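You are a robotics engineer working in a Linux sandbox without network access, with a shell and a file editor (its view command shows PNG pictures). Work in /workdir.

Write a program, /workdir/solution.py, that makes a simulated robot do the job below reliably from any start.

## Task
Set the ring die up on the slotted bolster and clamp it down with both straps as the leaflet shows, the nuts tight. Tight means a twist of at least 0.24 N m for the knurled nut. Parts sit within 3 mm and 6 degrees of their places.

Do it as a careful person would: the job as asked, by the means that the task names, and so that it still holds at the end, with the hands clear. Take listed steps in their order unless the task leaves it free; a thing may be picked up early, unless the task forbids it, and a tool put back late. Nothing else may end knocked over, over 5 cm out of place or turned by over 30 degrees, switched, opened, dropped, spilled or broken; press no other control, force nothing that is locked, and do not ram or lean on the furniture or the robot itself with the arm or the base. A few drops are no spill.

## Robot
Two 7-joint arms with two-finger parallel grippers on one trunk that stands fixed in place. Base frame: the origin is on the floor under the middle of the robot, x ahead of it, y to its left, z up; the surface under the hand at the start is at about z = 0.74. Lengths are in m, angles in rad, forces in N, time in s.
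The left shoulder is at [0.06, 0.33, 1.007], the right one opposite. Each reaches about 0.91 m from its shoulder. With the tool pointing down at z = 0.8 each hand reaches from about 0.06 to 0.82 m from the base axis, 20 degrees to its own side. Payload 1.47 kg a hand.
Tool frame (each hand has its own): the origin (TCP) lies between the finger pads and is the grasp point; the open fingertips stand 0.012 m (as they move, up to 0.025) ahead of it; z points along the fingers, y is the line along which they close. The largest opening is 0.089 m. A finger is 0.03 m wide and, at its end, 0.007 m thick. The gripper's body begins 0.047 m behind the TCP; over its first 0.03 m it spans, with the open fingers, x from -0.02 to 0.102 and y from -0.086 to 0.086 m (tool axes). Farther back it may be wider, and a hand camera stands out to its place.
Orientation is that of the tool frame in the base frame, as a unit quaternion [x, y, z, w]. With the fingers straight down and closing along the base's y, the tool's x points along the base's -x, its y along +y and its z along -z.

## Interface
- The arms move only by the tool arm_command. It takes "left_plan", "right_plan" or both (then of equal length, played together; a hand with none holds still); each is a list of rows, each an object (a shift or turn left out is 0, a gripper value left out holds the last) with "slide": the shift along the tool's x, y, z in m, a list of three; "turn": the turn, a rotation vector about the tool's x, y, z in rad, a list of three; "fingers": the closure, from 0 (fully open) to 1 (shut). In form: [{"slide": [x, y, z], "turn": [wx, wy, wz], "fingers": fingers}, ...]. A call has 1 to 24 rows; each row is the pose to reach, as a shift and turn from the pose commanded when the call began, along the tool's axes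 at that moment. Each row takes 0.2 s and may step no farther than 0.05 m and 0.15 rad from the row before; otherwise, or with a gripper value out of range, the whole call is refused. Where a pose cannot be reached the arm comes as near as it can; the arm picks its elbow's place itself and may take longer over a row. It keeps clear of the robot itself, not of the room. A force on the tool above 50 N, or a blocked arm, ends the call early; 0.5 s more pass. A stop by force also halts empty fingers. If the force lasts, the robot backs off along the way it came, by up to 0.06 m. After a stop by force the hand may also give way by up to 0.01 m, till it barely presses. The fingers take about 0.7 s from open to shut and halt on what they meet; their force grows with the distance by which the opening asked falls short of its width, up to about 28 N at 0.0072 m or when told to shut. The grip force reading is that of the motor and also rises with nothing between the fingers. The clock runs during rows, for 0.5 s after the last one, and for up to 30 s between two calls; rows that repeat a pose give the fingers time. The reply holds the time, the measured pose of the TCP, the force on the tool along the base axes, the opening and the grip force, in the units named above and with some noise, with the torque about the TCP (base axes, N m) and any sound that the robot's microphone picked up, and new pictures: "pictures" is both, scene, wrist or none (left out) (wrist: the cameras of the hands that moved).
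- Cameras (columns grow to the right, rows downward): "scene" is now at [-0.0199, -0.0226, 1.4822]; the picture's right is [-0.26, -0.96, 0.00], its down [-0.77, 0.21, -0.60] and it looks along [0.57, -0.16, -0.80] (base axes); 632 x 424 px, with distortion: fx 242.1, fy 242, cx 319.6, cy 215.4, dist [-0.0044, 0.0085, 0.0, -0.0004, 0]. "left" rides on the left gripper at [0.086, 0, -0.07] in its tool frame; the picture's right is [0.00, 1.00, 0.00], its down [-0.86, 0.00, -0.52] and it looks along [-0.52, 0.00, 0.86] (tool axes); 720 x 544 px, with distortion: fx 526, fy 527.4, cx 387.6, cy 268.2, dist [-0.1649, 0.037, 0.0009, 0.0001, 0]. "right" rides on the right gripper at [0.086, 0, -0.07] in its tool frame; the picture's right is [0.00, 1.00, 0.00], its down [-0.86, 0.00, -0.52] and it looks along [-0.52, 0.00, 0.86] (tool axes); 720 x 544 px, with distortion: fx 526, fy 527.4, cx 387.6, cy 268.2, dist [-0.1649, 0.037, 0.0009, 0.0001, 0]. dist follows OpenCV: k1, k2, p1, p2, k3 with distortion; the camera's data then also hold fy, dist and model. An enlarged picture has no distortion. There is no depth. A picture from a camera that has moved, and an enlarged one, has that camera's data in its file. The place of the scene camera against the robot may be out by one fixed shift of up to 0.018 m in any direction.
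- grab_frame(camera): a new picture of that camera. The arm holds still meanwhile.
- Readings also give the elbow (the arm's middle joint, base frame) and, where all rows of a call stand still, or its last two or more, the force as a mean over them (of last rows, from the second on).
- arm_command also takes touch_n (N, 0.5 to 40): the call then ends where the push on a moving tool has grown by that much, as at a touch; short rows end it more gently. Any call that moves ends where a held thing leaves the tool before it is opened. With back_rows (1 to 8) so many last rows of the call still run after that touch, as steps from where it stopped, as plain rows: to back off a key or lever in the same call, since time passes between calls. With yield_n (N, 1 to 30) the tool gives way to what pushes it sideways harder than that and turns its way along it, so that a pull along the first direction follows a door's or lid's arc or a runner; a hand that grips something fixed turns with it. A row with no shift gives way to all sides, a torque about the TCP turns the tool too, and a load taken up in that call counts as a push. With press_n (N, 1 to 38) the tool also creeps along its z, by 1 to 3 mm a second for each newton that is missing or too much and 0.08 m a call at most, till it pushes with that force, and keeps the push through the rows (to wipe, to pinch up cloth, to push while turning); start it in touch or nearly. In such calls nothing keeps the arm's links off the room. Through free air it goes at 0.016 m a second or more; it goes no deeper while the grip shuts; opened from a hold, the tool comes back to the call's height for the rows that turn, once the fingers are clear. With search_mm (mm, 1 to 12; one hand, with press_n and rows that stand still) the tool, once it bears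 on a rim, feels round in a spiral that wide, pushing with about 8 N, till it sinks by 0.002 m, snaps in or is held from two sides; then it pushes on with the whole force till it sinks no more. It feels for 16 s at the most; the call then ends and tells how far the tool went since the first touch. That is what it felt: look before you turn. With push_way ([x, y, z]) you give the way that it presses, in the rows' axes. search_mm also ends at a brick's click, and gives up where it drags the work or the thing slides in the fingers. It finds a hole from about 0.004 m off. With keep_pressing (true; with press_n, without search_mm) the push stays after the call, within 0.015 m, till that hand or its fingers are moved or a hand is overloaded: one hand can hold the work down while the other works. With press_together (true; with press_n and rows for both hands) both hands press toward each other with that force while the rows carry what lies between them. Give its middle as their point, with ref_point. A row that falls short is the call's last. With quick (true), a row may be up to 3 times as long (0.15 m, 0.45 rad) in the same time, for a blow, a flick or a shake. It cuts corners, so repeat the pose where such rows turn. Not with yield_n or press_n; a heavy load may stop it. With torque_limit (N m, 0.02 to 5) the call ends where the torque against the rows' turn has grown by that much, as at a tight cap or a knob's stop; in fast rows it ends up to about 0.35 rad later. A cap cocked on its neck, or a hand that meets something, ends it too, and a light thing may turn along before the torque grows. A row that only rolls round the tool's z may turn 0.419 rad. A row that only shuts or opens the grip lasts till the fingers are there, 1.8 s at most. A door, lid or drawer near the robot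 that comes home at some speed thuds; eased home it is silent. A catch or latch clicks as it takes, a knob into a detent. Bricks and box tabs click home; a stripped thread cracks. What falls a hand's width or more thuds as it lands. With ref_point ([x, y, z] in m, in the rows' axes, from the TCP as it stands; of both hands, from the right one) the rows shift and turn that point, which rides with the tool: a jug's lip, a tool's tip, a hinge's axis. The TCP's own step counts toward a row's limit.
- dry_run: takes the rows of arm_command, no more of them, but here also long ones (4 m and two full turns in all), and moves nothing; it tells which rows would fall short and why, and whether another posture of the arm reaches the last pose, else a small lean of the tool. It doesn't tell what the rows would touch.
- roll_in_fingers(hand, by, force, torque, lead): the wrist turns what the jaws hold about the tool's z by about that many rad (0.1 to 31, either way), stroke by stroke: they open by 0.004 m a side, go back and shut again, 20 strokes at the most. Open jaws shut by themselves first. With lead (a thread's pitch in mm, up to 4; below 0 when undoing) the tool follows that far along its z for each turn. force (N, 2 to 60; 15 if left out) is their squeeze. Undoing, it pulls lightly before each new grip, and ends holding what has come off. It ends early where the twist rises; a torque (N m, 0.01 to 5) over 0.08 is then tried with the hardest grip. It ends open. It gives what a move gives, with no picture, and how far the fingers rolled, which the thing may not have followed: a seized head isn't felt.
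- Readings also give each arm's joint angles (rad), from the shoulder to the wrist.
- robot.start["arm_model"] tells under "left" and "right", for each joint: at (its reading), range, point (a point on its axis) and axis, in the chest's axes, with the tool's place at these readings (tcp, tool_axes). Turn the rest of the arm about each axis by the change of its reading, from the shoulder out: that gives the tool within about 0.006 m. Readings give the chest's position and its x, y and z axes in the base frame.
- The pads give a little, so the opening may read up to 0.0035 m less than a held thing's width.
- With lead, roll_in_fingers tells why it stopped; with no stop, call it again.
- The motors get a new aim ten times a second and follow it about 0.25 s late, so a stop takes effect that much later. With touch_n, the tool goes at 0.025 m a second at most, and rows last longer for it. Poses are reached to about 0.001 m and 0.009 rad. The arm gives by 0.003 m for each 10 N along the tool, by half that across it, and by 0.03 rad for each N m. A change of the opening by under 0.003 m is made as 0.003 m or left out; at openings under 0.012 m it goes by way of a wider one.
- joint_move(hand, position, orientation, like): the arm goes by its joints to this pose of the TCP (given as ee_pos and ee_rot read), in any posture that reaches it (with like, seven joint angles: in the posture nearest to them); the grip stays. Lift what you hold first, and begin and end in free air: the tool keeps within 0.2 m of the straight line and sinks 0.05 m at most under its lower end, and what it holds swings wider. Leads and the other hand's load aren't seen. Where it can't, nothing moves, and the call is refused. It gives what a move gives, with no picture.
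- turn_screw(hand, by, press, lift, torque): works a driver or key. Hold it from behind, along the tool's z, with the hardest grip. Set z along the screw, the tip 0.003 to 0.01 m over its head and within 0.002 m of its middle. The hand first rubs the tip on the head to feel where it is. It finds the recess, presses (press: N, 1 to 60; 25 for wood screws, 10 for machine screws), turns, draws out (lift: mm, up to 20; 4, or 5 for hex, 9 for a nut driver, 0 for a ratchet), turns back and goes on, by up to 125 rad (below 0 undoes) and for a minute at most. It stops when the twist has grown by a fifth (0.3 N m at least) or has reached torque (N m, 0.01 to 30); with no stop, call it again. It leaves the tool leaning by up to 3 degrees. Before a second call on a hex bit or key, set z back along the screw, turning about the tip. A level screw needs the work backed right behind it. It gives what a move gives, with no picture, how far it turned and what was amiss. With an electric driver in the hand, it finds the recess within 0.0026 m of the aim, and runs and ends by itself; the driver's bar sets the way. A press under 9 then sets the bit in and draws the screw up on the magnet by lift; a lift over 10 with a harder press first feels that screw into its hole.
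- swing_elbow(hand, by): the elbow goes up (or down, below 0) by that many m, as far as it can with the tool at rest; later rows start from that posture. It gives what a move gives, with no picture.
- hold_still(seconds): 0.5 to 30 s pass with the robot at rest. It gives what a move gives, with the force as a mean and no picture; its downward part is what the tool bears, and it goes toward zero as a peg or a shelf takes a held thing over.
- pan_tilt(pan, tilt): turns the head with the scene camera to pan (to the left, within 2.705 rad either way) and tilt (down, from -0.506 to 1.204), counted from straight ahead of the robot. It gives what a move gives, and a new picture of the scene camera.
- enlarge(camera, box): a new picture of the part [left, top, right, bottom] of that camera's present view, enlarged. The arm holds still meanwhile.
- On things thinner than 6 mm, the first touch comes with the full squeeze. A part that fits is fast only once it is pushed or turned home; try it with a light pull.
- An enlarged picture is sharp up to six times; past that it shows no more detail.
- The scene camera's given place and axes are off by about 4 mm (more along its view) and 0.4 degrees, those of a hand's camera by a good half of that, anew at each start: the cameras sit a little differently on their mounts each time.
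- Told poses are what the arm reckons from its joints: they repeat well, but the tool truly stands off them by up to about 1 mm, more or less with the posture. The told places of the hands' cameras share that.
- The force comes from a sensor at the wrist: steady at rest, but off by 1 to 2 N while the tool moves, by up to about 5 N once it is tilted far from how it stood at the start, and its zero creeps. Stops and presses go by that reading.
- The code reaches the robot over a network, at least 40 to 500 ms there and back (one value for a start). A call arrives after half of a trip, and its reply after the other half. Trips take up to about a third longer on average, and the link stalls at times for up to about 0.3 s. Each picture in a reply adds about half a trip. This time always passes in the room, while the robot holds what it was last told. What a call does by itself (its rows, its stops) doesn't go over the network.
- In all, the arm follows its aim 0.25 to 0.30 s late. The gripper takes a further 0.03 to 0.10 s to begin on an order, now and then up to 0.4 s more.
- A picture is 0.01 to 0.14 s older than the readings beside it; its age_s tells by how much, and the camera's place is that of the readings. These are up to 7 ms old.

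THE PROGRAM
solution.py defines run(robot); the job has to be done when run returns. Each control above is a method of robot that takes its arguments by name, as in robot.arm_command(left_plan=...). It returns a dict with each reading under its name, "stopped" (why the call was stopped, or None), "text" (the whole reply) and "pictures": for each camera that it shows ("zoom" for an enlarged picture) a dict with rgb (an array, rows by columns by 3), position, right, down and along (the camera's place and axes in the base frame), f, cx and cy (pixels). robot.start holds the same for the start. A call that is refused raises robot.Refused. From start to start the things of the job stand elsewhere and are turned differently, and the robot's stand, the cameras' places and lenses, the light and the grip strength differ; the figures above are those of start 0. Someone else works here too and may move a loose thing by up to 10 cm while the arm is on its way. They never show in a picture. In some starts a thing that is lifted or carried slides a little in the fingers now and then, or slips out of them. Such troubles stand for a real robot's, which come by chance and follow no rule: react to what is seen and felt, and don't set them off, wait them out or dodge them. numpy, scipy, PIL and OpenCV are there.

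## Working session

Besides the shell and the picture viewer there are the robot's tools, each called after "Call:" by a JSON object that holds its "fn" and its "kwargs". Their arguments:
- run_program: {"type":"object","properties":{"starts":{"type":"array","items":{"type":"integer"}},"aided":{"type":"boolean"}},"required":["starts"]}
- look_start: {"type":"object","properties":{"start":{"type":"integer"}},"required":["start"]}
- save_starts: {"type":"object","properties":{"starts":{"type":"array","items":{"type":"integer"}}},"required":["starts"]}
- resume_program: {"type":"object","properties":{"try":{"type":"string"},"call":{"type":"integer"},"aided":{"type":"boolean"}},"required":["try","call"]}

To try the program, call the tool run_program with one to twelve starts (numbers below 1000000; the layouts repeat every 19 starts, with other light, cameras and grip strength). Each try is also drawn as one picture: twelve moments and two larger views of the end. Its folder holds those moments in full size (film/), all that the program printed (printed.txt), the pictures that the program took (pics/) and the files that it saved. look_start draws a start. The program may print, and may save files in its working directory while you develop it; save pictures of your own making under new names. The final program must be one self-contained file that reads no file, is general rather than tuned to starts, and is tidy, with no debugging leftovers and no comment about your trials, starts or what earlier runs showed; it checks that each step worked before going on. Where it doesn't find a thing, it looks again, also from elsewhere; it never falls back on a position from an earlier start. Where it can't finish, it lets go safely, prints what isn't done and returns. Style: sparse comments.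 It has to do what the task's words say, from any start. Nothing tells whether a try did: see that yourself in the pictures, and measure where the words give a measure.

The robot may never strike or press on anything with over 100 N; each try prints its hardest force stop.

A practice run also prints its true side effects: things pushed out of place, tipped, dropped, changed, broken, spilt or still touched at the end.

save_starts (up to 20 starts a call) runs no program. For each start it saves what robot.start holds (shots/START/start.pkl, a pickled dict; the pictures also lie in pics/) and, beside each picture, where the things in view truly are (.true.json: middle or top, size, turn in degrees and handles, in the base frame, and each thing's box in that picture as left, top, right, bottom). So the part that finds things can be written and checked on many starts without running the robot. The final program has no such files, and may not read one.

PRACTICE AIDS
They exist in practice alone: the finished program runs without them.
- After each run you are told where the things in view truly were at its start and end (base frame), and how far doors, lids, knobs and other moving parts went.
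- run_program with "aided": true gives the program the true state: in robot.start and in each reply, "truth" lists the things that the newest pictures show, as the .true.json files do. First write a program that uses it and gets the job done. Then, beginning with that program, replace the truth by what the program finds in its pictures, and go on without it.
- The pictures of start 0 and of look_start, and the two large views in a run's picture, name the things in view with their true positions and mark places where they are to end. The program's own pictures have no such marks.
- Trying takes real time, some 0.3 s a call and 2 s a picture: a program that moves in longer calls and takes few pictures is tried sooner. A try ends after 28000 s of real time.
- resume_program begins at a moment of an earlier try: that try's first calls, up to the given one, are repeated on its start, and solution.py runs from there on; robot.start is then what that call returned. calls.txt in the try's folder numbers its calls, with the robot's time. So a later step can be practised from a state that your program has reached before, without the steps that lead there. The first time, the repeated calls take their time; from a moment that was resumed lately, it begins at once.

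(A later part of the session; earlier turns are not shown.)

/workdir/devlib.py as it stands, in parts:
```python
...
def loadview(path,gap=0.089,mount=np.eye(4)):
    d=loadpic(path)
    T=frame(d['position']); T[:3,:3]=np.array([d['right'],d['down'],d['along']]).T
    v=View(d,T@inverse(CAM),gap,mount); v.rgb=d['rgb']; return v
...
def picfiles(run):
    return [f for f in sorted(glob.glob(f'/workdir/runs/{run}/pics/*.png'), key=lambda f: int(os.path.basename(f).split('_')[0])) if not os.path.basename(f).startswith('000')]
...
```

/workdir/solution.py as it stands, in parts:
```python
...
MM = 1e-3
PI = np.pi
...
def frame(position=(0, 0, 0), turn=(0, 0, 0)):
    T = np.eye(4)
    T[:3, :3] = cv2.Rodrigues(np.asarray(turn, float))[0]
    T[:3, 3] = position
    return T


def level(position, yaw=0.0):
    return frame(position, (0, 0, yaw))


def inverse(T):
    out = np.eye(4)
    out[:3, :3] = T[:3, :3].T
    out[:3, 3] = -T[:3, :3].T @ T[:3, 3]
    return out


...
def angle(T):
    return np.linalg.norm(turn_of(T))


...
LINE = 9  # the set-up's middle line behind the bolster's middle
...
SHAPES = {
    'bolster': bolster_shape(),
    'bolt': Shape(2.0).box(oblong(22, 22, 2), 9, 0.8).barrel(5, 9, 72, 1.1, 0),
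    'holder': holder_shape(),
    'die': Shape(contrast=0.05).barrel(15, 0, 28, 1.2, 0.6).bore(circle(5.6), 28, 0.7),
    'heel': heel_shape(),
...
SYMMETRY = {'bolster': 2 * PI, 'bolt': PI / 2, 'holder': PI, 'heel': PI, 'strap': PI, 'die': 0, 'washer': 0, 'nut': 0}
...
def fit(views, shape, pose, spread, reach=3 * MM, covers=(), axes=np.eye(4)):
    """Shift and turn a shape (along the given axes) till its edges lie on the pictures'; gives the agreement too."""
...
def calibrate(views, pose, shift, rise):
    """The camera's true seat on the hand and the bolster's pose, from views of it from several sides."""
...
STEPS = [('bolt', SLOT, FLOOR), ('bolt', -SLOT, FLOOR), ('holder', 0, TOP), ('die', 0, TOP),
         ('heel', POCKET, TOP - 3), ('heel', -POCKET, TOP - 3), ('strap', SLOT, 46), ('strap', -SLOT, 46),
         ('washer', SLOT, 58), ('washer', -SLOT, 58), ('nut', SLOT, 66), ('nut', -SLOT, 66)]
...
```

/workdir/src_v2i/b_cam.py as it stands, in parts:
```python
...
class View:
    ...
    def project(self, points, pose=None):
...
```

Call:
{"fn": "run_program", "kwargs": {"starts": [1010,1011,1012,1013,1014,1015,1016,1017,1018,1019], "aided": false}}

```text
start 1010: the program ran to its end; ended at 778 s after 318 calls; force stops 0; side effects: none; picture: runs/050_start1010/film.png
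truly, at the start (base frame, m): die holder middle [0.408, -0.206, 0.749], turned -102.0 degrees; ring die middle [0.457, -0.418, 0.754], turned -48.0 degrees; tee bolt middle [0.652, -0.283, 0.776], turned -164.0 degrees; heel block middle [0.368, 0.006, 0.75], turned 111.0 degrees; clamp strap middle [0.483, 0.022, 0.746], turned -111.0 degrees; tee bolt middle [0.65, -0.389, 0.776], turned -106.0 degrees; heel block middle [0.516, -0.446, 0.75], turned -132.0 degrees; clamp strap middle [0.36, -0.396, 0.746], turned -126.0 degrees; thick washer middle [0.427, -0.499, 0.744], turned -169.0 degrees; knurled nut middle [0.645, -0.035, 0.749], turned -57.0 degrees; knurled nut middle [0.493, -0.543, 0.749], turned -112.0 degrees; slotted bolster middle [0.539, -0.21, 0.76], turned -90.0 degrees; tag carton middle [0.528, 0.17, 0.749], turned 0.0 degrees; clip carton middle [0.418, 0.17, 0.749], turned 0.0 degrees; brown mailer right inner wall middle [0.461, 0.241, 0.741], turned to 0.0 degrees (shut 90.0, open 0.0); leaflet middle [0.804, -0.226, 0.873], turned -91.0 degrees
truly, at the end (base frame, m): die holder middle [0.548, -0.21, 0.777], turned -90.0 degrees; ring die middle [0.549, -0.21, 0.782], turned -12.0 degrees; tee bolt middle [0.549, -0.138, 0.785], turned 180.0 degrees; clamp strap middle [0.548, -0.138, 0.792], turned -90.0 degrees; thick washer middle [0.548, -0.282, 0.802], turned 37.0 degrees; heel block middle [0.548, -0.316, 0.775], turned -90.0 degrees; clamp strap middle [0.548, -0.282, 0.792], turned -90.0 degrees; knurled nut middle [0.549, -0.138, 0.815], turned -92.0 degrees; knurled nut middle [0.548, -0.282, 0.815], turned -150.0 degrees; brown mailer left outer wall middle [0.461, 0.57, 0.741], turned to -0.0 degrees (shut 90.0, open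 0.0); brown mailer front wall middle [0.371, 0.44, 0.741], turned to 0.0 degrees (shut 90.0, open 0.0); slotted bolster middle [0.539, -0.21, 0.76], turned -90.0 degrees
truly, parts that move: brown mailer right inner wall turns from 90 (shut) to 0 (open) degrees: 0 at the start, 0 to 0 on the way, 0 at the end; brown mailer front wall turns from 90 (shut) to 0 (open) degrees: 0 at the start, 0 to 0 on the way, 0 at the end; brown mailer left back ear turns from 90 (shut) to 0 (open) degrees: 0 at the start, 0 to 0 on the way, 0 at the end; brown mailer left front ear turns from 90 (shut) to 0 (open) degrees: -0 at the start, -0 to -0 on the way, -0 at the end; brown mailer left inner wall turns from 90 (shut) to 0 (open) degrees: 0 at the start, 0 to 0 on the way, 0 at the end; brown mailer left wall top turns from 90 (shut) to 0 (open) degrees: 0 at the start, 0 to 0 on the way, 0 at the end; brown mailer right outer wall turns from 90 (shut) to 0 (open) degrees: -0 at the start, -0 to -0 on the way, -0 at the end; brown mailer right back ear turns from 90 (shut) to 0 (open) degrees: 0 at the start, 0 to 0 on the way, 0 at the end
Trying again: the right arm stopped in row 12 (right hand): the held thing left the tool; the commanded pose is now the measured one.
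The die is set up and clamped.

start 1011: the program ran to its end; ended at 680 s after 300 calls; force stops 0; side effects: none; picture: runs/050_start1011/film.png
truly, at the start (base frame, m): die holder middle [0.38, -0.126, 0.749], turned 71.0 degrees; ring die middle [0.434, -0.383, 0.754], turned -140.0 degrees; tee bolt middle [0.355, 0.063, 0.776], turned -65.0 degrees; heel block middle [0.445, 0.052, 0.75], turned 101.0 degrees; clamp strap middle [0.565, 0.022, 0.746], turned -26.0 degrees; thick washer middle [0.433, -0.034, 0.744], turned 75.0 degrees; tee bolt middle [0.653, -0.25, 0.776], turned -74.0 degrees; heel block middle [0.442, -0.284, 0.75], turned -14.0 degrees; clamp strap middle [0.574, -0.394, 0.746], turned 122.0 degrees; thick washer middle [0.543, -0.494, 0.744], turned -121.0 degrees; knurled nut middle [0.697, -0.182, 0.749], turned 172.0 degrees; knurled nut middle [0.376, -0.523, 0.749], turned -159.0 degrees; slotted bolster middle [0.539, -0.21, 0.76], turned -90.0 degrees; clip carton middle [0.418, 0.17, 0.749], turned 0.0 degrees; tag carton middle [0.528, 0.17, 0.749], turned 0.0 degrees; brown mailer right inner wall middle [0.462, 0.241, 0.741], turned to 0.0 degrees (shut 90.0, open 0.0)
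truly, at the end (base frame, m): die holder middle [0.548, -0.21, 0.777], turned 90.0 degrees; ring die middle [0.548, -0.21, 0.782], turned -134.0 degrees; tee bolt middle [0.548, -0.282, 0.785], turned -93.0 degrees; heel block middle [0.548, -0.316, 0.775], turned 90.0 degrees; clamp strap middle [0.548, -0.282, 0.792], turned -90.0 degrees; thick washer middle [0.548, -0.138, 0.802], turned 17.0 degrees; tee bolt middle [0.548, -0.138, 0.785], turned -93.0 degrees; heel block middle [0.549, -0.103, 0.775], turned 90.0 degrees; clamp strap middle [0.548, -0.138, 0.792], turned 90.0 degrees; thick washer middle [0.548, -0.282, 0.802], turned -86.0 degrees; knurled nut middle [0.548, -0.282, 0.815], turned 75.0 degrees; knurled nut middle [0.548, -0.138, 0.815], turned -144.0 degrees; brown mailer left front ear middle [0.372, 0.561, 0.741], turned to -0.0 degrees (shut 90.0, open 0.0); brown mailer left inner wall middle [0.462, 0.639, 0.741], turned to 0.0 degrees (shut 90.0, open 0.0); brown mailer left outer wall middle [0.462, 0.57, 0.741], turned to -0.0 degrees (shut 90.0, open 0.0); brown mailer front wall middle [0.371, 0.44, 0.741], turned to 0.0 degrees (shut 90.0, open 0.0)
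truly, parts that move: brown mailer right inner wall turns from 90 (shut) to 0 (open) degrees: 0 at the start, 0 to 0 on the way, 0 at the end; brown mailer left front ear turns from 90 (shut) to 0 (open) degrees: -0 at the start, -0 to -0 on the way, -0 at the end; brown mailer left inner wall turns from 90 (shut) to 0 (open) degrees: 0 at the start, 0 to 0 on the way, 0 at the end; brown mailer left outer wall turns from 90 (shut) to 0 (open) degrees: -0 at the start, -0 to -0 on the way, -0 at the end; brown mailer left wall top turns from 90 (shut) to 0 (open) degrees: 0 at the start, 0 to 0 on the way, 0 at the end; brown mailer front wall turns from 90 (shut) to 0 (open) degrees: 0 at the start, 0 to 0 on the way, 0 at the end; brown mailer right wall top turns from 90 (shut) to 0 (open) degrees: 0 at the start, 0 to 0 on the way, 0 at the end; brown mailer right front ear turns from 90 (shut) to 0 (open) degrees: -0 at the start, -0 to -0 on the way, -0 at the end
The die is set up and clamped.

start 1012: the program ran to its end; ended at 885 s after 350 calls; force stops 0; side effects: none; picture: runs/050_start1012/film.png
truly, at the start (base frame, m): die holder middle [0.423, 0.025, 0.749], turned 58.0 degrees; ring die middle [0.474, -0.126, 0.754], turned -60.0 degrees; tee bolt middle [0.499, 0.193, 0.776], turned -103.0 degrees; heel block middle [0.582, 0.054, 0.75], turned 83.0 degrees; clamp strap middle [0.42, 0.167, 0.746], turned 169.0 degrees; thick washer middle [0.503, -0.045, 0.744], turned -170.0 degrees; tee bolt middle [0.444, -0.319, 0.776], turned 90.0 degrees; heel block middle [0.673, -0.295, 0.75], turned 140.0 degrees; clamp strap middle [0.6, -0.311, 0.746], turned -90.0 degrees; thick washer middle [0.418, -0.171, 0.744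], turned -72.0 degrees; knurled nut middle [0.669, 0.05, 0.749], turned -175.0 degrees; knurled nut middle [0.428, -0.384, 0.749], turned 128.0 degrees; clip carton middle [0.468, 0.27, 0.749], turned 0.0 degrees; tag carton middle [0.578, 0.27, 0.749], turned 0.0 degrees; slotted bolster middle [0.589, -0.11, 0.76], turned -90.0 degrees; brown mailer right inner wall middle [0.511, 0.341, 0.741], turned to 0.0 degrees (shut 90.0, open 0.0)
truly, at the end (base frame, m): die holder middle [0.598, -0.109, 0.777], turned 90.0 degrees; ring die middle [0.597, -0.109, 0.782], turned -46.0 degrees; tee bolt middle [0.598, -0.038, 0.785], turned 177.0 degrees; heel block middle [0.598, -0.004, 0.775], turned 90.0 degrees; clamp strap middle [0.598, -0.037, 0.792], turned 90.0 degrees; thick washer middle [0.598, -0.038, 0.802], turned -171.0 degrees; heel block middle [0.598, -0.215, 0.775], turned 90.0 degrees; clamp strap middle [0.598, -0.182, 0.792], turned -90.0 degrees; thick washer middle [0.598, -0.182, 0.802], turned -74.0 degrees; knurled nut middle [0.598, -0.038, 0.815], turned -161.0 degrees; knurled nut middle [0.599, -0.182, 0.815], turned 95.0 degrees; brown mailer left front ear middle [0.422, 0.661, 0.741], turned to -0.0 degrees (shut 90.0, open 0.0); brown mailer front wall middle [0.421, 0.54, 0.741], turned to 0.0 degrees (shut 90.0, open 0.0); brown mailer left outer wall middle [0.511, 0.67, 0.741], turned to -0.0 degrees (shut 90.0, open 0.0); brown mailer left wall top middle [0.511, 0.705, 0.741], turned to 0.0 degrees (shut 90.0, open 0.0); ear defenders middle [0.15, -0.8, 1.001], turned 170.0 degrees
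truly, parts that move: brown mailer right inner wall turns from 90 (shut) to 0 (open) degrees: 0 at the start, 0 to 0 on the way, 0 at the end; brown mailer left front ear turns from 90 (shut) to 0 (open) degrees: -0 at the start, -0 to -0 on the way, -0 at the end; brown mailer front wall turns from 90 (shut) to 0 (open) degrees: 0 at the start, 0 to 0 on the way, 0 at the end; brown mailer left outer wall turns from 90 (shut) to 0 (open) degrees: -0 at the start, -0 to -0 on the way, -0 at the end; brown mailer left wall top turns from 90 (shut) to 0 (open) degrees: 0 at the start, 0 to 0 on the way, 0 at the end; brown mailer left inner wall turns from 90 (shut) to 0 (open) degrees: 0 at the start, 0 to 0 on the way, 0 at the end; brown mailer right wall top turns from 90 (shut) to 0 (open) degrees: 0 at the start, 0 to 0 on the way, 0 at the end; brown mailer right outer wall turns from 90 (shut) to 0 (open) degrees: -0 at the start, -0 to -0 on the way, -0 at the end
Trying again: the heel is not held as it should be.
Trying again: the right arm stopped in row 8 (right hand): the held thing left the tool; the commanded pose is now the measured one.
Trying again: the right arm stopped in row 4 (right hand): the held thing left the tool; the commanded pose is now the measured one.
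The die is set up and clamped.

start 1013: the program ran to its end; ended at 695 s after 317 calls; force stops 0; side effects: none; picture: runs/050_start1013/film.png
truly, at the start (base frame, m): die holder middle [0.403, -0.177, 0.749], turned -95.0 degrees; ring die middle [0.585, -0.438, 0.754], turned 36.0 degrees; tee bolt middle [0.431, 0.04, 0.776], turned -147.0 degrees; heel block middle [0.731, 0.104, 0.75], turned -151.0 degrees; clamp strap middle [0.715, -0.261, 0.746], turned 65.0 degrees; thick washer middle [0.535, 0.105, 0.744], turned 130.0 degrees; tee bolt middle [0.481, -0.202, 0.776], turned -98.0 degrees; heel block middle [0.682, -0.402, 0.75], turned 79.0 degrees; clamp strap middle [0.641, -0.52, 0.746], turned 169.0 degrees; thick washer middle [0.515, -0.484, 0.744], turned -65.0 degrees; knurled nut middle [0.453, -0.063, 0.749], turned 129.0 degrees; knurled nut middle [0.428, -0.45, 0.749], turned -53.0 degrees; clip carton middle [0.468, 0.17, 0.749], turned 0.0 degrees; tag carton middle [0.578, 0.17, 0.749], turned 0.0 degrees; brown mailer right inner wall middle [0.512, 0.241, 0.741], turned to 0.0 degrees (shut 90.0, open 0.0); slotted bolster middle [0.589, -0.21, 0.76], turned -90.0 degrees
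truly, at the end (base frame, m): die holder middle [0.598, -0.21, 0.777], turned -90.0 degrees; heel block middle [0.599, -0.104, 0.775], turned 90.0 degrees; clamp strap middle [0.599, -0.282, 0.792], turned 90.0 degrees; thick washer middle [0.599, -0.282, 0.802], turned 77.0 degrees; tee bolt middle [0.599, -0.138, 0.785], turned -91.0 degrees; clamp strap middle [0.599, -0.137, 0.792], turned -90.0 degrees; knurled nut middle [0.599, -0.138, 0.815], turned 66.0 degrees; brown mailer left front ear middle [0.422, 0.561, 0.741], turned to -0.0 degrees (shut 90.0, open 0.0); brown mailer left inner wall middle [0.512, 0.639, 0.741], turned to 0.0 degrees (shut 90.0, open 0.0); brown mailer left outer wall middle [0.512, 0.57, 0.741], turned to -0.0 degrees (shut 90.0, open 0.0); brown mailer front wall middle [0.421, 0.44, 0.741], turned to 0.0 degrees (shut 90.0, open 0.0)
truly, parts that move: brown mailer right inner wall turns from 90 (shut) to 0 (open) degrees: 0 at the start, 0 to 0 on the way, 0 at the end; brown mailer left front ear turns from 90 (shut) to 0 (open) degrees: -0 at the start, -0 to -0 on the way, -0 at the end; brown mailer left inner wall turns from 90 (shut) to 0 (open) degrees: 0 at the start, 0 to 0 on the way, 0 at the end; brown mailer left outer wall turns from 90 (shut) to 0 (open) degrees: -0 at the start, -0 to -0 on the way, -0 at the end; brown mailer left wall top turns from 90 (shut) to 0 (open) degrees: 0 at the start, 0 to 0 on the way, 0 at the end; brown mailer front wall turns from 90 (shut) to 0 (open) degrees: 0 at the start, 0 to 0 on the way, 0 at the end; brown mailer right wall top turns from 90 (shut) to 0 (open) degrees: 0 at the start, 0 to 0 on the way, 0 at the end; brown mailer right outer wall turns from 90 (shut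) to 0 (open) degrees: -0 at the start, -0 to -0 on the way, -0 at the end
Trying again: the nut is not between the fingers.
The die is set up and clamped.

start 1014: the program ran to its end; ended at 690 s after 310 calls; force stops 0; side effects: none; picture: runs/050_start1014/film.png
truly, at the start (base frame, m): die holder middle [0.312, -0.298, 0.749], turned -104.0 degrees; ring die middle [0.344, 0.019, 0.754], turned 57.0 degrees; tee bolt middle [0.273, -0.142, 0.776], turned -30.0 degrees; heel block middle [0.243, 0.022, 0.75], turned 172.0 degrees; clamp strap middle [0.317, 0.135, 0.746], turned 86.0 degrees; thick washer middle [0.348, -0.112, 0.744], turned -76.0 degrees; tee bolt middle [0.299, -0.057, 0.776], turned 120.0 degrees; heel block middle [0.375, -0.379, 0.75], turned 101.0 degrees; clamp strap middle [0.509, -0.446, 0.746], turned -15.0 degrees; thick washer middle [0.448, -0.379, 0.744], turned 71.0 degrees; knurled nut middle [0.387, 0.129, 0.749], turned -42.0 degrees; knurled nut middle [0.513, -0.328, 0.749], turned -20.0 degrees; leaflet middle [0.699, -0.289, 0.873], turned -85.0 degrees; slotted bolster middle [0.439, -0.16, 0.76], turned -90.0 degrees; tag carton middle [0.428, 0.22, 0.749], turned 0.0 degrees; clip carton middle [0.318, 0.22, 0.749], turned 0.0 degrees
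truly, at the end (base frame, m): die holder middle [0.448, -0.16, 0.777], turned -90.0 degrees; ring die middle [0.448, -0.161, 0.782], turned -6.0 degrees; tee bolt middle [0.447, -0.088, 0.785], turned -89.0 degrees; heel block middle [0.449, -0.053, 0.775], turned 90.0 degrees; clamp strap middle [0.447, -0.087, 0.792], turned 89.0 degrees; tee bolt middle [0.449, -0.232, 0.785], turned 89.0 degrees; heel block middle [0.448, -0.265, 0.775], turned 90.0 degrees; clamp strap middle [0.449, -0.232, 0.792], turned 90.0 degrees; thick washer middle [0.449, -0.232, 0.802], turned 114.0 degrees; knurled nut middle [0.447, -0.088, 0.815], turned -91.0 degrees; knurled nut middle [0.449, -0.232, 0.815], turned -33.0 degrees; brown mailer left wall top middle [0.361, 0.655, 0.741], turned to 0.0 degrees (shut 90.0, open 0.0); brown mailer left inner wall middle [0.361, 0.689, 0.741], turned to 0.0 degrees (shut 90.0, open 0.0); brown mailer left outer wall middle [0.361, 0.62, 0.741], turned to -0.0 degrees (shut 90.0, open 0.0); brown mailer left back ear middle [0.45, 0.611, 0.741], turned to 0.0 degrees (shut 90.0, open 0.0); leaflet middle [0.699, -0.289, 0.873], turned -85.0 degrees
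truly, parts that move: brown mailer left wall top turns from 90 (shut) to 0 (open) degrees: 0 at the start, 0 to 0 on the way, 0 at the end; brown mailer left inner wall turns from 90 (shut) to 0 (open) degrees: 0 at the start, 0 to 0 on the way, 0 at the end; brown mailer left outer wall turns from 90 (shut) to 0 (open) degrees: -0 at the start, -0 to -0 on the way, -0 at the end; brown mailer right inner wall turns from 90 (shut) to 0 (open) degrees: 0 at the start, 0 to 0 on the way, 0 at the end; brown mailer right wall top turns from 90 (shut) to 0 (open) degrees: 0 at the start, 0 to 0 on the way, 0 at the end; brown mailer left front ear turns from 90 (shut) to 0 (open) degrees: -0 at the start, -0 to -0 on the way, -0 at the end; brown mailer left back ear turns from 90 (shut) to 0 (open) degrees: 0 at the start, 0 to 0 on the way, 0 at the end
Trying again: the washer is not between the fingers.
Trying again: the washer does not lie as it did.
The die is set up and clamped.

start 1015: the program ran to its end; ended at 955 s after 413 calls; force stops 0; side effects: none; picture: runs/050_start1015/film.png
truly, at the start (base frame, m): die holder middle [0.475, -0.188, 0.749], turned -180.0 degrees; ring die middle [0.561, -0.329, 0.754], turned 61.0 degrees; tee bolt middle [0.677, -0.201, 0.776], turned -115.0 degrees; heel block middle [0.688, -0.036, 0.75], turned -179.0 degrees; clamp strap middle [0.426, -0.068, 0.746], turned -10.0 degrees; thick washer middle [0.413, 0.019, 0.744], turned 75.0 degrees; tee bolt middle [0.585, -0.381, 0.776], turned 174.0 degrees; heel block middle [0.696, -0.151, 0.75], turned -60.0 degrees; clamp strap middle [0.43, -0.338, 0.746], turned 116.0 degrees; thick washer middle [0.647, -0.327, 0.744], turned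 126.0 degrees; knurled nut middle [0.588, 0.102, 0.749], turned 148.0 degrees; knurled nut middle [0.554, -0.466, 0.749], turned -52.0 degrees; slotted bolster middle [0.589, -0.16, 0.76], turned -90.0 degrees; clip carton middle [0.468, 0.22, 0.749], turned 0.0 degrees; tag carton middle [0.578, 0.22, 0.749], turned 0.0 degrees
truly, at the end (base frame, m): die holder middle [0.598, -0.159, 0.777], turned 90.0 degrees; ring die middle [0.598, -0.159, 0.782], turned 103.0 degrees; tee bolt middle [0.598, -0.088, 0.785], turned -93.0 degrees; heel block middle [0.598, -0.053, 0.775], turned 90.0 degrees; clamp strap middle [0.599, -0.089, 0.792], turned -90.0 degrees; thick washer middle [0.598, -0.088, 0.802], turned 82.0 degrees; tee bolt middle [0.599, -0.232, 0.785], turned 179.0 degrees; heel block middle [0.598, -0.266, 0.775], turned -90.0 degrees; clamp strap middle [0.598, -0.232, 0.792], turned 90.0 degrees; thick washer middle [0.598, -0.232, 0.802], turned 146.0 degrees; knurled nut middle [0.599, -0.232, 0.815], turned 55.0 degrees; brown mailer left front ear middle [0.422, 0.611, 0.741], turned to -0.0 degrees (shut 90.0, open 0.0); brown mailer left inner wall middle [0.511, 0.689, 0.741], turned to 0.0 degrees (shut 90.0, open 0.0); brown mailer left outer wall middle [0.511, 0.62, 0.741], turned to -0.0 degrees (shut 90.0, open 0.0); brown mailer front wall middle [0.421, 0.49, 0.741], turned to 0.0 degrees (shut 90.0, open 0.0)
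truly, parts that move: brown mailer left front ear turns from 90 (shut) to 0 (open) degrees: -0 at the start, -0 to -0 on the way, -0 at the end; brown mailer left inner wall turns from 90 (shut) to 0 (open) degrees: 0 at the start, 0 to 0 on the way, 0 at the end; brown mailer left outer wall turns from 90 (shut) to 0 (open) degrees: -0 at the start, -0 to -0 on the way, -0 at the end; brown mailer left wall top turns from 90 (shut) to 0 (open) degrees: 0 at the start, 0 to 0 on the way, 0 at the end; brown mailer front wall turns from 90 (shut) to 0 (open) degrees: 0 at the start, 0 to 0 on the way, 0 at the end; brown mailer right inner wall turns from 90 (shut) to 0 (open) degrees: 0 at the start, 0 to 0 on the way, 0 at the end; brown mailer right wall top turns from 90 (shut) to 0 (open) degrees: 0 at the start, 0 to 0 on the way, 0 at the end; brown mailer right outer wall turns from 90 (shut) to 0 (open) degrees: -0 at the start, -0 to -0 on the way, -0 at the end
Trying again: the right arm stopped in row 9 (right hand): the held thing left the tool; the commanded pose is now the measured one.
Trying again: the die did not go in.
Trying again: the heel is not held as it should be.
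Trying again: the right arm stopped in row 7 (right hand): the held thing left the tool; the commanded pose is now the measured one.
The die is set up and clamped.

start 1016: the program ran to its end; ended at 785 s after 334 calls; force stops 0; side effects: none; picture: runs/050_start1016/film.png
truly, at the start (base frame, m): die holder middle [0.431, 0.074, 0.749], turned 29.0 degrees; ring die middle [0.686, 0.021, 0.754], turned 134.0 degrees; tee bolt middle [0.476, -0.044, 0.776], turned -71.0 degrees; heel block middle [0.708, 0.151, 0.75], turned 68.0 degrees; clamp strap middle [0.444, -0.13, 0.746], turned -157.0 degrees; thick washer middle [0.678, -0.071, 0.744], turned -111.0 degrees; tee bolt middle [0.535, -0.321, 0.776], turned 98.0 degrees; heel block middle [0.47, -0.456, 0.75], turned 103.0 degrees; clamp strap middle [0.605, -0.377, 0.746], turned -51.0 degrees; thick washer middle [0.427, -0.348, 0.744], turned -174.0 degrees; knurled nut middle [0.643, 0.143, 0.749], turned -178.0 degrees; knurled nut middle [0.48, -0.208, 0.749], turned 45.0 degrees; clip carton middle [0.468, 0.27, 0.749], turned 0.0 degrees; tag carton middle [0.578, 0.27, 0.749], turned 0.0 degrees; slotted bolster middle [0.589, -0.11, 0.76], turned -90.0 degrees; brown mailer right inner wall middle [0.511, 0.341, 0.741], turned to 0.0 degrees (shut 90.0, open 0.0)
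truly, at the end (base frame, m): die holder middle [0.598, -0.11, 0.777], turned 90.0 degrees; ring die middle [0.599, -0.111, 0.782], turned 77.0 degrees; heel block middle [0.598, -0.004, 0.775], turned -90.0 degrees; clamp strap middle [0.598, -0.038, 0.792], turned -90.0 degrees; tee bolt middle [0.598, -0.038, 0.785], turned 87.0 degrees; clamp strap middle [0.599, -0.183, 0.792], turned -90.0 degrees; knurled nut middle [0.598, -0.038, 0.815], turned -173.0 degrees; brown mailer left front ear middle [0.422, 0.661, 0.741], turned to -0.0 degrees (shut 90.0, open 0.0); brown mailer front wall middle [0.421, 0.54, 0.741], turned to 0.0 degrees (shut 90.0, open 0.0); brown mailer left outer wall middle [0.511, 0.67, 0.741], turned to -0.0 degrees (shut 90.0, open 0.0); ear defenders middle [0.15, -0.8, 1.001], turned 170.0 degrees; brown mailer left inner wall middle [0.511, 0.739, 0.741], turned to 0.0 degrees (shut 90.0, open 0.0); brown mailer middle [0.511, 0.54, 0.741], turned -90.0 degrees
truly, parts that move: brown mailer right inner wall turns from 90 (shut) to 0 (open) degrees: 0 at the start, 0 to 0 on the way, 0 at the end; brown mailer left front ear turns from 90 (shut) to 0 (open) degrees: -0 at the start, -0 to -0 on the way, -0 at the end; brown mailer front wall turns from 90 (shut) to 0 (open) degrees: 0 at the start, 0 to 0 on the way, 0 at the end; brown mailer left outer wall turns from 90 (shut) to 0 (open) degrees: -0 at the start, -0 to -0 on the way, -0 at the end; brown mailer left inner wall turns from 90 (shut) to 0 (open) degrees: 0 at the start, 0 to 0 on the way, 0 at the end; brown mailer right lid wing turns from 90 (shut) to 0 (open) degrees: 0 at the start, 0 to 0 on the way, 0 at the end; brown mailer right outer wall turns from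 90 (shut) to 0 (open) degrees: -0 at the start, -0 to -0 on the way, -0 at the end; brown mailer right back ear turns from 90 (shut) to 0 (open) degrees: 0 at the start, 0 to 0 on the way, 0 at the end
The die is set up and clamped.

start 1017: the program ran to its end; ended at 725 s after 347 calls; force stops 0; side effects: none; picture: runs/050_start1017/film.png
truly, at the start (base frame, m): die holder middle [0.354, -0.027, 0.749], turned -137.0 degrees; ring die middle [0.542, -0.348, 0.754], turned 170.0 degrees; tee bolt middle [0.658, 0.184, 0.776], turned 143.0 degrees; heel block middle [0.586, -0.165, 0.75], turned 117.0 degrees; clamp strap middle [0.668, 0.111, 0.746], turned -13.0 degrees; thick washer middle [0.349, 0.142, 0.744], turned 122.0 degrees; tee bolt middle [0.312, -0.106, 0.776], turned -11.0 degrees; heel block middle [0.463, -0.493, 0.75], turned -177.0 degrees; clamp strap middle [0.322, -0.225, 0.746], turned -66.0 degrees; thick washer middle [0.384, -0.204, 0.744], turned -80.0 degrees; knurled nut middle [0.512, 0.083, 0.749], turned -89.0 degrees; knurled nut middle [0.612, -0.423, 0.749], turned 58.0 degrees; tag carton middle [0.478, 0.27, 0.749], turned 0.0 degrees; clip carton middle [0.368, 0.27, 0.749], turned 0.0 degrees; slotted bolster middle [0.489, -0.11, 0.76], turned -90.0 degrees; brown mailer right inner wall middle [0.411, 0.341, 0.741], turned to 0.0 degrees (shut 90.0, open 0.0)
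truly, at the end (base frame, m): die holder middle [0.498, -0.11, 0.777], turned -90.0 degrees; tee bolt middle [0.498, -0.038, 0.785], turned 87.0 degrees; clamp strap middle [0.499, -0.038, 0.792], turned -90.0 degrees; thick washer middle [0.498, -0.182, 0.802], turned 154.0 degrees; tee bolt middle [0.498, -0.182, 0.785], turned -2.0 degrees; heel block middle [0.499, -0.216, 0.775], turned -90.0 degrees; clamp strap middle [0.499, -0.182, 0.792], turned -90.0 degrees; knurled nut middle [0.498, -0.038, 0.815], turned -150.0 degrees; brown mailer left front ear middle [0.322, 0.661, 0.741], turned to -0.0 degrees (shut 90.0, open 0.0); brown mailer left outer wall middle [0.411, 0.67, 0.741], turned to -0.0 degrees (shut 90.0, open 0.0); brown mailer left inner wall middle [0.411, 0.739, 0.741], turned to 0.0 degrees (shut 90.0, open 0.0); brown mailer front wall middle [0.321, 0.54, 0.741], turned to 0.0 degrees (shut 90.0, open 0.0); brown mailer middle [0.411, 0.54, 0.741], turned -90.0 degrees
truly, parts that move: brown mailer right inner wall turns from 90 (shut) to 0 (open) degrees: 0 at the start, 0 to 0 on the way, 0 at the end; brown mailer left front ear turns from 90 (shut) to 0 (open) degrees: -0 at the start, -0 to -0 on the way, -0 at the end; brown mailer left outer wall turns from 90 (shut) to 0 (open) degrees: -0 at the start, -0 to -0 on the way, -0 at the end; brown mailer left inner wall turns from 90 (shut) to 0 (open) degrees: 0 at the start, 0 to 0 on the way, 0 at the end; brown mailer front wall turns from 90 (shut) to 0 (open) degrees: 0 at the start, 0 to 0 on the way, 0 at the end; brown mailer left wall top turns from 90 (shut) to 0 (open) degrees: 0 at the start, 0 to 0 on the way, 0 at the end; brown mailer right lid wing turns from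 90 (shut) to 0 (open) degrees: 0 at the start, 0 to 0 on the way, 0 at the end; brown mailer right back ear turns from 90 (shut) to 0 (open) degrees: 0 at the start, 0 to 0 on the way, 0 at the end
Trying again: the heel is not between the fingers.
Trying again: the heel does not lie as it did.
The die is set up and clamped.

start 1018: the program ran to its end; ended at 744 s after 330 calls; force stops 0; side effects: none; picture: runs/050_start1018/film.png
truly, at the start (base frame, m): die holder middle [0.442, -0.014, 0.749], turned 76.0 degrees; ring die middle [0.586, -0.325, 0.754], turned -55.0 degrees; tee bolt middle [0.487, -0.101, 0.776], turned 133.0 degrees; heel block middle [0.471, 0.147, 0.75], turned 45.0 degrees; clamp strap middle [0.595, 0.125, 0.746], turned 165.0 degrees; thick washer middle [0.694, -0.036, 0.744], turned -58.0 degrees; tee bolt middle [0.741, -0.173, 0.776], turned -50.0 degrees; heel block middle [0.417, -0.151, 0.75], turned -48.0 degrees; clamp strap middle [0.445, -0.35, 0.746], turned -98.0 degrees; thick washer middle [0.702, -0.255, 0.744], turned -19.0 degrees; knurled nut middle [0.707, 0.152, 0.749], turned 34.0 degrees; knurled nut middle [0.481, -0.252, 0.749], turned 54.0 degrees; clip carton middle [0.468, 0.27, 0.749], turned 0.0 degrees; slotted bolster middle [0.589, -0.11, 0.76], turned -90.0 degrees; tag carton middle [0.578, 0.27, 0.749], turned 0.0 degrees; brown mailer right inner wall middle [0.511, 0.341, 0.741], turned to 0.0 degrees (shut 90.0, open 0.0)
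truly, at the end (base frame, m): die holder middle [0.599, -0.11, 0.777], turned 90.0 degrees; heel block middle [0.599, -0.004, 0.775], turned 90.0 degrees; clamp strap middle [0.599, -0.038, 0.792], turned 90.0 degrees; clamp strap middle [0.598, -0.182, 0.792], turned -89.0 degrees; thick washer middle [0.598, -0.038, 0.802], turned 14.0 degrees; knurled nut middle [0.598, -0.037, 0.815], turned -90.0 degrees; brown mailer left front ear middle [0.422, 0.661, 0.741], turned to -0.0 degrees (shut 90.0, open 0.0); brown mailer front wall middle [0.421, 0.54, 0.741], turned to 0.0 degrees (shut 90.0, open 0.0); brown mailer left outer wall middle [0.511, 0.67, 0.741], turned to -0.0 degrees (shut 90.0, open 0.0); ear defenders middle [0.15, -0.8, 1.001], turned 170.0 degrees; brown mailer left inner wall middle [0.511, 0.739, 0.741], turned to 0.0 degrees (shut 90.0, open 0.0); brown mailer middle [0.511, 0.54, 0.741], turned -90.0 degrees
truly, parts that move: brown mailer right inner wall turns from 90 (shut) to 0 (open) degrees: 0 at the start, 0 to 0 on the way, 0 at the end; brown mailer left front ear turns from 90 (shut) to 0 (open) degrees: -0 at the start, -0 to -0 on the way, -0 at the end; brown mailer front wall turns from 90 (shut) to 0 (open) degrees: 0 at the start, 0 to 0 on the way, 0 at the end; brown mailer left outer wall turns from 90 (shut) to 0 (open) degrees: -0 at the start, -0 to -0 on the way, -0 at the end; brown mailer left inner wall turns from 90 (shut) to 0 (open) degrees: 0 at the start, 0 to 0 on the way, 0 at the end; brown mailer left wall top turns from 90 (shut) to 0 (open) degrees: 0 at the start, 0 to 0 on the way, 0 at the end; brown mailer right wall top turns from 90 (shut) to 0 (open) degrees: 0 at the start, 0 to 0 on the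 way, 0 at the end; brown mailer right outer wall turns from 90 (shut) to 0 (open) degrees: -0 at the start, -0 to -0 on the way, -0 at the end
Trying again: the washer is not between the fingers.
The die is set up and clamped.

start 1019: the program ran to its end; ended at 695 s after 314 calls; force stops 0; side effects: none; picture: runs/050_start1019/film.png
truly, at the start (base frame, m): die holder middle [0.479, -0.393, 0.749], turned -21.0 degrees; ring die middle [0.371, -0.223, 0.754], turned -67.0 degrees; tee bolt middle [0.631, 0.069, 0.776], turned 26.0 degrees; heel block middle [0.392, 0.027, 0.75], turned -62.0 degrees; clamp strap middle [0.448, 0.11, 0.746], turned -74.0 degrees; thick washer middle [0.68, 0.15, 0.744], turned 55.0 degrees; tee bolt middle [0.396, -0.13, 0.776], turned 157.0 degrees; heel block middle [0.403, -0.314, 0.75], turned -5.0 degrees; clamp strap middle [0.625, -0.272, 0.746], turned 75.0 degrees; thick washer middle [0.588, -0.185, 0.744], turned -20.0 degrees; knurled nut middle [0.331, 0.004, 0.749], turned -4.0 degrees; knurled nut middle [0.541, -0.308, 0.749], turned -12.0 degrees; slotted bolster middle [0.489, -0.11, 0.76], turned -90.0 degrees; clip carton middle [0.368, 0.27, 0.749], turned 0.0 degrees; tag carton middle [0.478, 0.27, 0.749], turned 0.0 degrees
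truly, at the end (base frame, m): die holder middle [0.498, -0.11, 0.777], turned 90.0 degrees; ring die middle [0.499, -0.11, 0.782], turned -80.0 degrees; heel block middle [0.498, -0.003, 0.775], turned -90.0 degrees; clamp strap middle [0.498, -0.182, 0.792], turned -90.0 degrees; thick washer middle [0.498, -0.038, 0.802], turned 7.0 degrees; tee bolt middle [0.498, -0.038, 0.785], turned 177.0 degrees; heel block middle [0.498, -0.217, 0.775], turned 90.0 degrees; clamp strap middle [0.498, -0.038, 0.792], turned 90.0 degrees; knurled nut middle [0.498, -0.038, 0.815], turned -30.0 degrees; brown mailer left front ear middle [0.322, 0.661, 0.741], turned to -0.0 degrees (shut 90.0, open 0.0); brown mailer left outer wall middle [0.412, 0.67, 0.741], turned to -0.0 degrees (shut 90.0, open 0.0); brown mailer left inner wall middle [0.412, 0.739, 0.741], turned to 0.0 degrees (shut 90.0, open 0.0); brown mailer front wall middle [0.321, 0.54, 0.741], turned to 0.0 degrees (shut 90.0, open 0.0); brown mailer middle [0.412, 0.54, 0.741], turned -90.0 degrees; brown mailer left back ear middle [0.501, 0.661, 0.741], turned to 0.0 degrees (shut 90.0, open 0.0); brown mailer back wall middle [0.502, 0.54, 0.741], turned to -0.0 degrees (shut 90.0, open 0.0)
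truly, parts that move: brown mailer left front ear turns from 90 (shut) to 0 (open) degrees: -0 at the start, -0 to -0 on the way, -0 at the end; brown mailer left outer wall turns from 90 (shut) to 0 (open) degrees: -0 at the start, -0 to -0 on the way, -0 at the end; brown mailer left inner wall turns from 90 (shut) to 0 (open) degrees: 0 at the start, 0 to 0 on the way, 0 at the end; brown mailer front wall turns from 90 (shut) to 0 (open) degrees: 0 at the start, 0 to 0 on the way, 0 at the end; brown mailer left wall top turns from 90 (shut) to 0 (open) degrees: 0 at the start, 0 to 0 on the way, 0 at the end; brown mailer right inner wall turns from 90 (shut) to 0 (open) degrees: 0 at the start, 0 to 0 on the way, 0 at the end; brown mailer right lid wing turns from 90 (shut) to 0 (open) degrees: 0 at the start, 0 to 0 on the way, 0 at the end; brown mailer right back ear turns from 90 (shut) to 0 (open) degrees: 0 at the start, 0 to 0 on the way, 0 at the end
The die is set up and clamped.
```

```bash
cd /workdir; export OMP_NUM_THREADS=1 OPENBLAS_NUM_THREADS=1
cat > /tmp/v.py <<'E'
exec(open('/workdir/devlib.py').read())
B={1010:(0.539,-0.21),1011:(0.539,-0.21),1012:(0.589,-0.11),1013:(0.589,-0.21),1014:(0.439,-0.16),1015:(0.589,-0.16),1016:(0.589,-0.11),1017:(0.489,-0.11),1018:(0.589,-0.11),1019:(0.489,-0.11)}
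rows=[]
for s,(x,y) in B.items():
    fs=picfiles(f'050_start{s}')[-3:]; tiles=[]
    for f in fs:
        v=loadview(f)
        # resample onto a plane through the strap tops, so that each tile shows the bolster lengthwise
        u,w=np.meshgrid(np.linspace(0.15,-0.15,480),np.linspace(0.055,-0.045,160))
        P=np.dstack([x+0.009+w,y+u,np.full(u.shape,0.795)])
        px=v.project(P).astype(np.float32)
        t=cv2.remap(v.rgb,px[...,0],px[...,1],cv2.INTER_CUBIC)
        cv2.putText(t,str(s),(3,14),0,0.5,(255,0,0),1); tiles.append(t)
    rows.append(np.hstack(tiles))
for k in (0,1): cv2.imwrite(f'/tmp/end{k}.png',np.vstack(rows[5*k:5*k+5])[...,::-1])
E
python3 /tmp/v.py
```

```text
(no output)
```

View /tmp/end0.png

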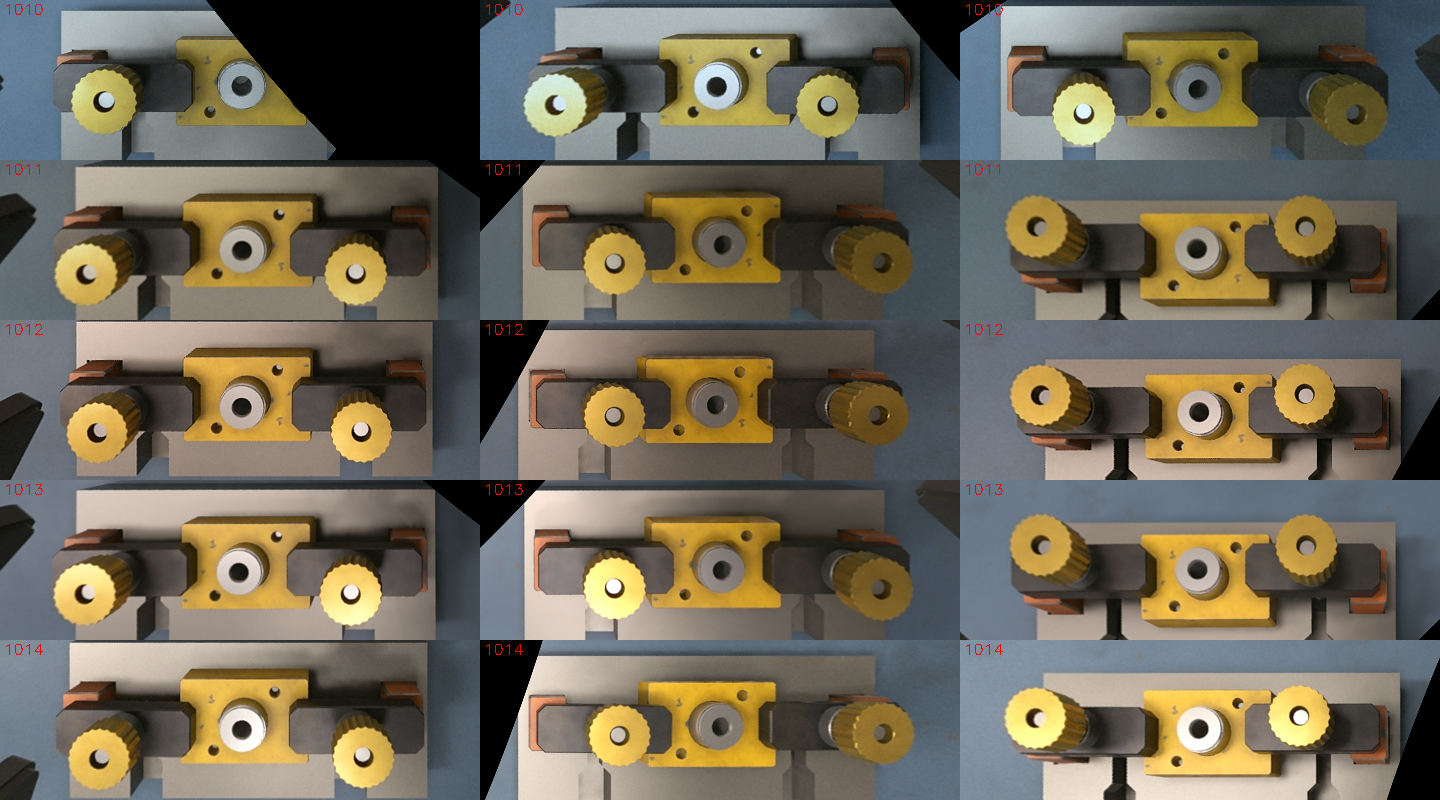

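View /tmp/end1.png

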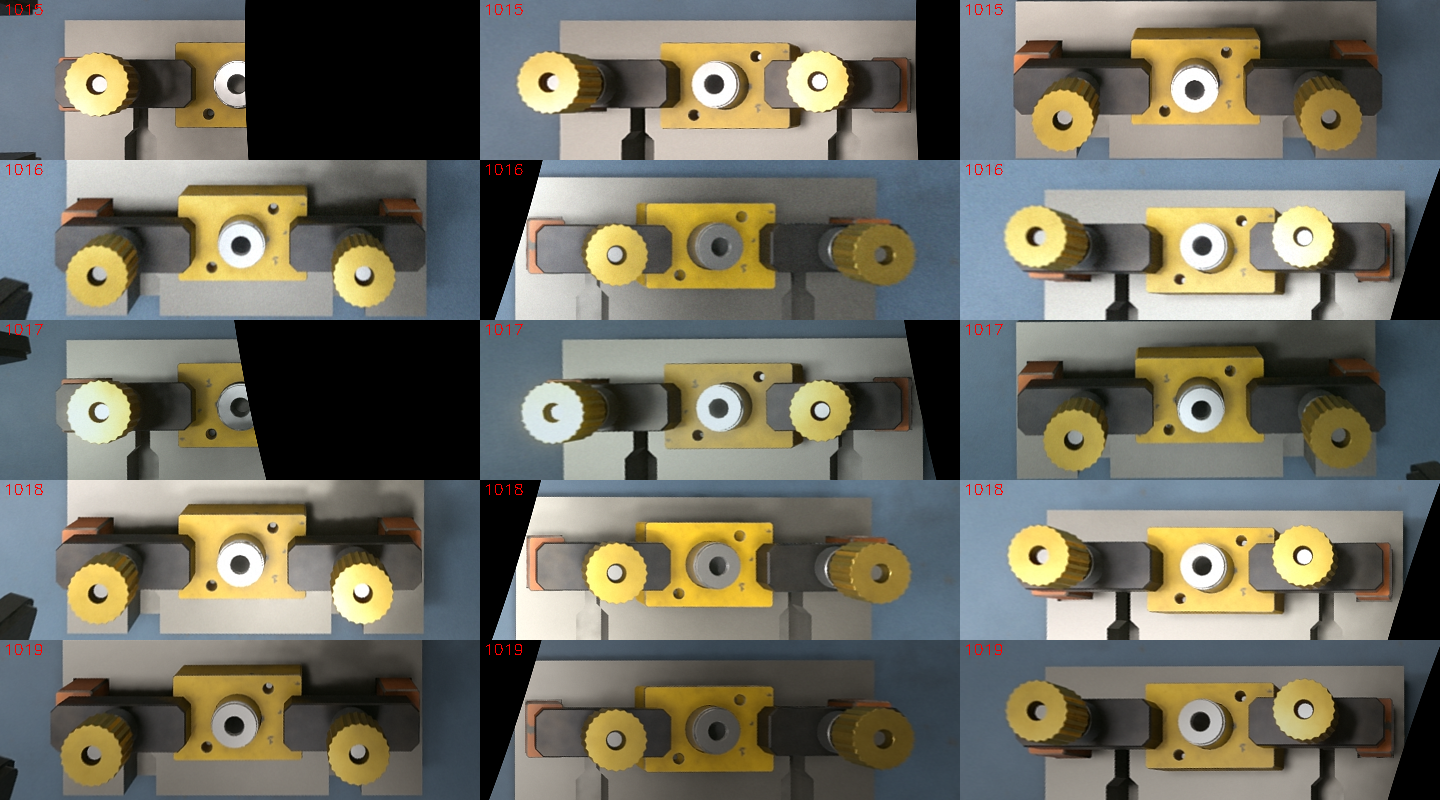

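```bash
cd /workdir; export OMP_NUM_THREADS=1 OPENBLAS_NUM_THREADS=1
cat > /tmp/w.py <<'E'
exec(open('/workdir/devlib.py').read())
def measure(run,x,y):
    views=[loadview(f) for f in picfiles(run)[-3:]]
    bol=level((x,y,0.74),-PI/2)
    mount,_,sup=calibrate(views,bol,0.2*MM,0.2*MM)
    for v in views: v.pose=v.told@mount
    seats={st:bol@frame(np.array([st[1],LINE,st[2]])*MM) for st in STEPS}
    out=[]
    for st,seat in seats.items():
        if st[0] in('bolt','washer'): continue
        covers=[(SHAPES[k[0]],p) for k,p in seats.items() if k!=st]
        seen,s,_=fit(views,SHAPES[st[0]],seat,(3*MM,3*MM,3*MM,0.02,0.02,0.1*bool(SYMMETRY[st[0]])),3*MM,covers)
        off=inverse(seat)@seen; out.append((st[0],np.linalg.norm(off[:3,3])*1e3,np.degrees(angle(off)),off[2,3]*1e3,s))
    w=max(out,key=lambda o:o[1])
    print(run,'cal %.2f'%sup,'worst %s %.1f mm'%w[:2],'max turn %.1f'%max(o[2] for o in out),'nut dz',[round(float(o[3]),1) for o in out if o[0]=='nut'],'min support %.2f'%min(o[4] for o in out))
for a in sys.argv[1:]:
    r,x,y=a.split(','); measure(r,float(x),float(y))
E
python3 /tmp/w.py 050_start1010,0.539,-0.21 050_start1011,0.539,-0.21 050_start1012,0.589,-0.11 050_start1013,0.589,-0.21 050_start1014,0.439,-0.16 050_start1015,0.589,-0.16 050_start1016,0.589,-0.11 050_start1017,0.489,-0.11 050_start1018,0.589,-0.11 050_start1019,0.489,-0.11; md5sum solution.py
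```

```text
050_start1010 cal 0.63 worst die 2.0 mm max turn 4.3 nut dz [-1.0, -0.9] min support 0.63
050_start1011 cal 0.62 worst heel 1.1 mm max turn 2.0 nut dz [-0.8, -0.2] min support 0.66
050_start1012 cal 0.67 worst die 2.1 mm max turn 1.8 nut dz [-0.5, -0.4] min support 0.65
050_start1013 cal 0.64 worst die 2.6 mm max turn 3.4 nut dz [-0.8, -1.2] min support 0.64
050_start1014 cal 0.66 worst strap 1.8 mm max turn 3.2 nut dz [-0.6, -0.5] min support 0.62
050_start1015 cal 0.65 worst heel 2.7 mm max turn 2.0 nut dz [-0.4, -0.4] min support 0.69
050_start1016 cal 0.64 worst heel 2.4 mm max turn 2.4 nut dz [-0.7, -0.6] min support 0.65
050_start1017 cal 0.66 worst heel 2.6 mm max turn 4.3 nut dz [0.0, 0.1] min support 0.54
050_start1018 cal 0.67 worst heel 1.8 mm max turn 3.4 nut dz [-0.7, -0.3] min support 0.53
050_start1019 cal 0.67 worst heel 2.8 mm max turn 1.9 nut dz [-0.4, -0.4] min support 0.71
0ae92d5e77def28d1a66eadf299ac2b2  solution.py
```

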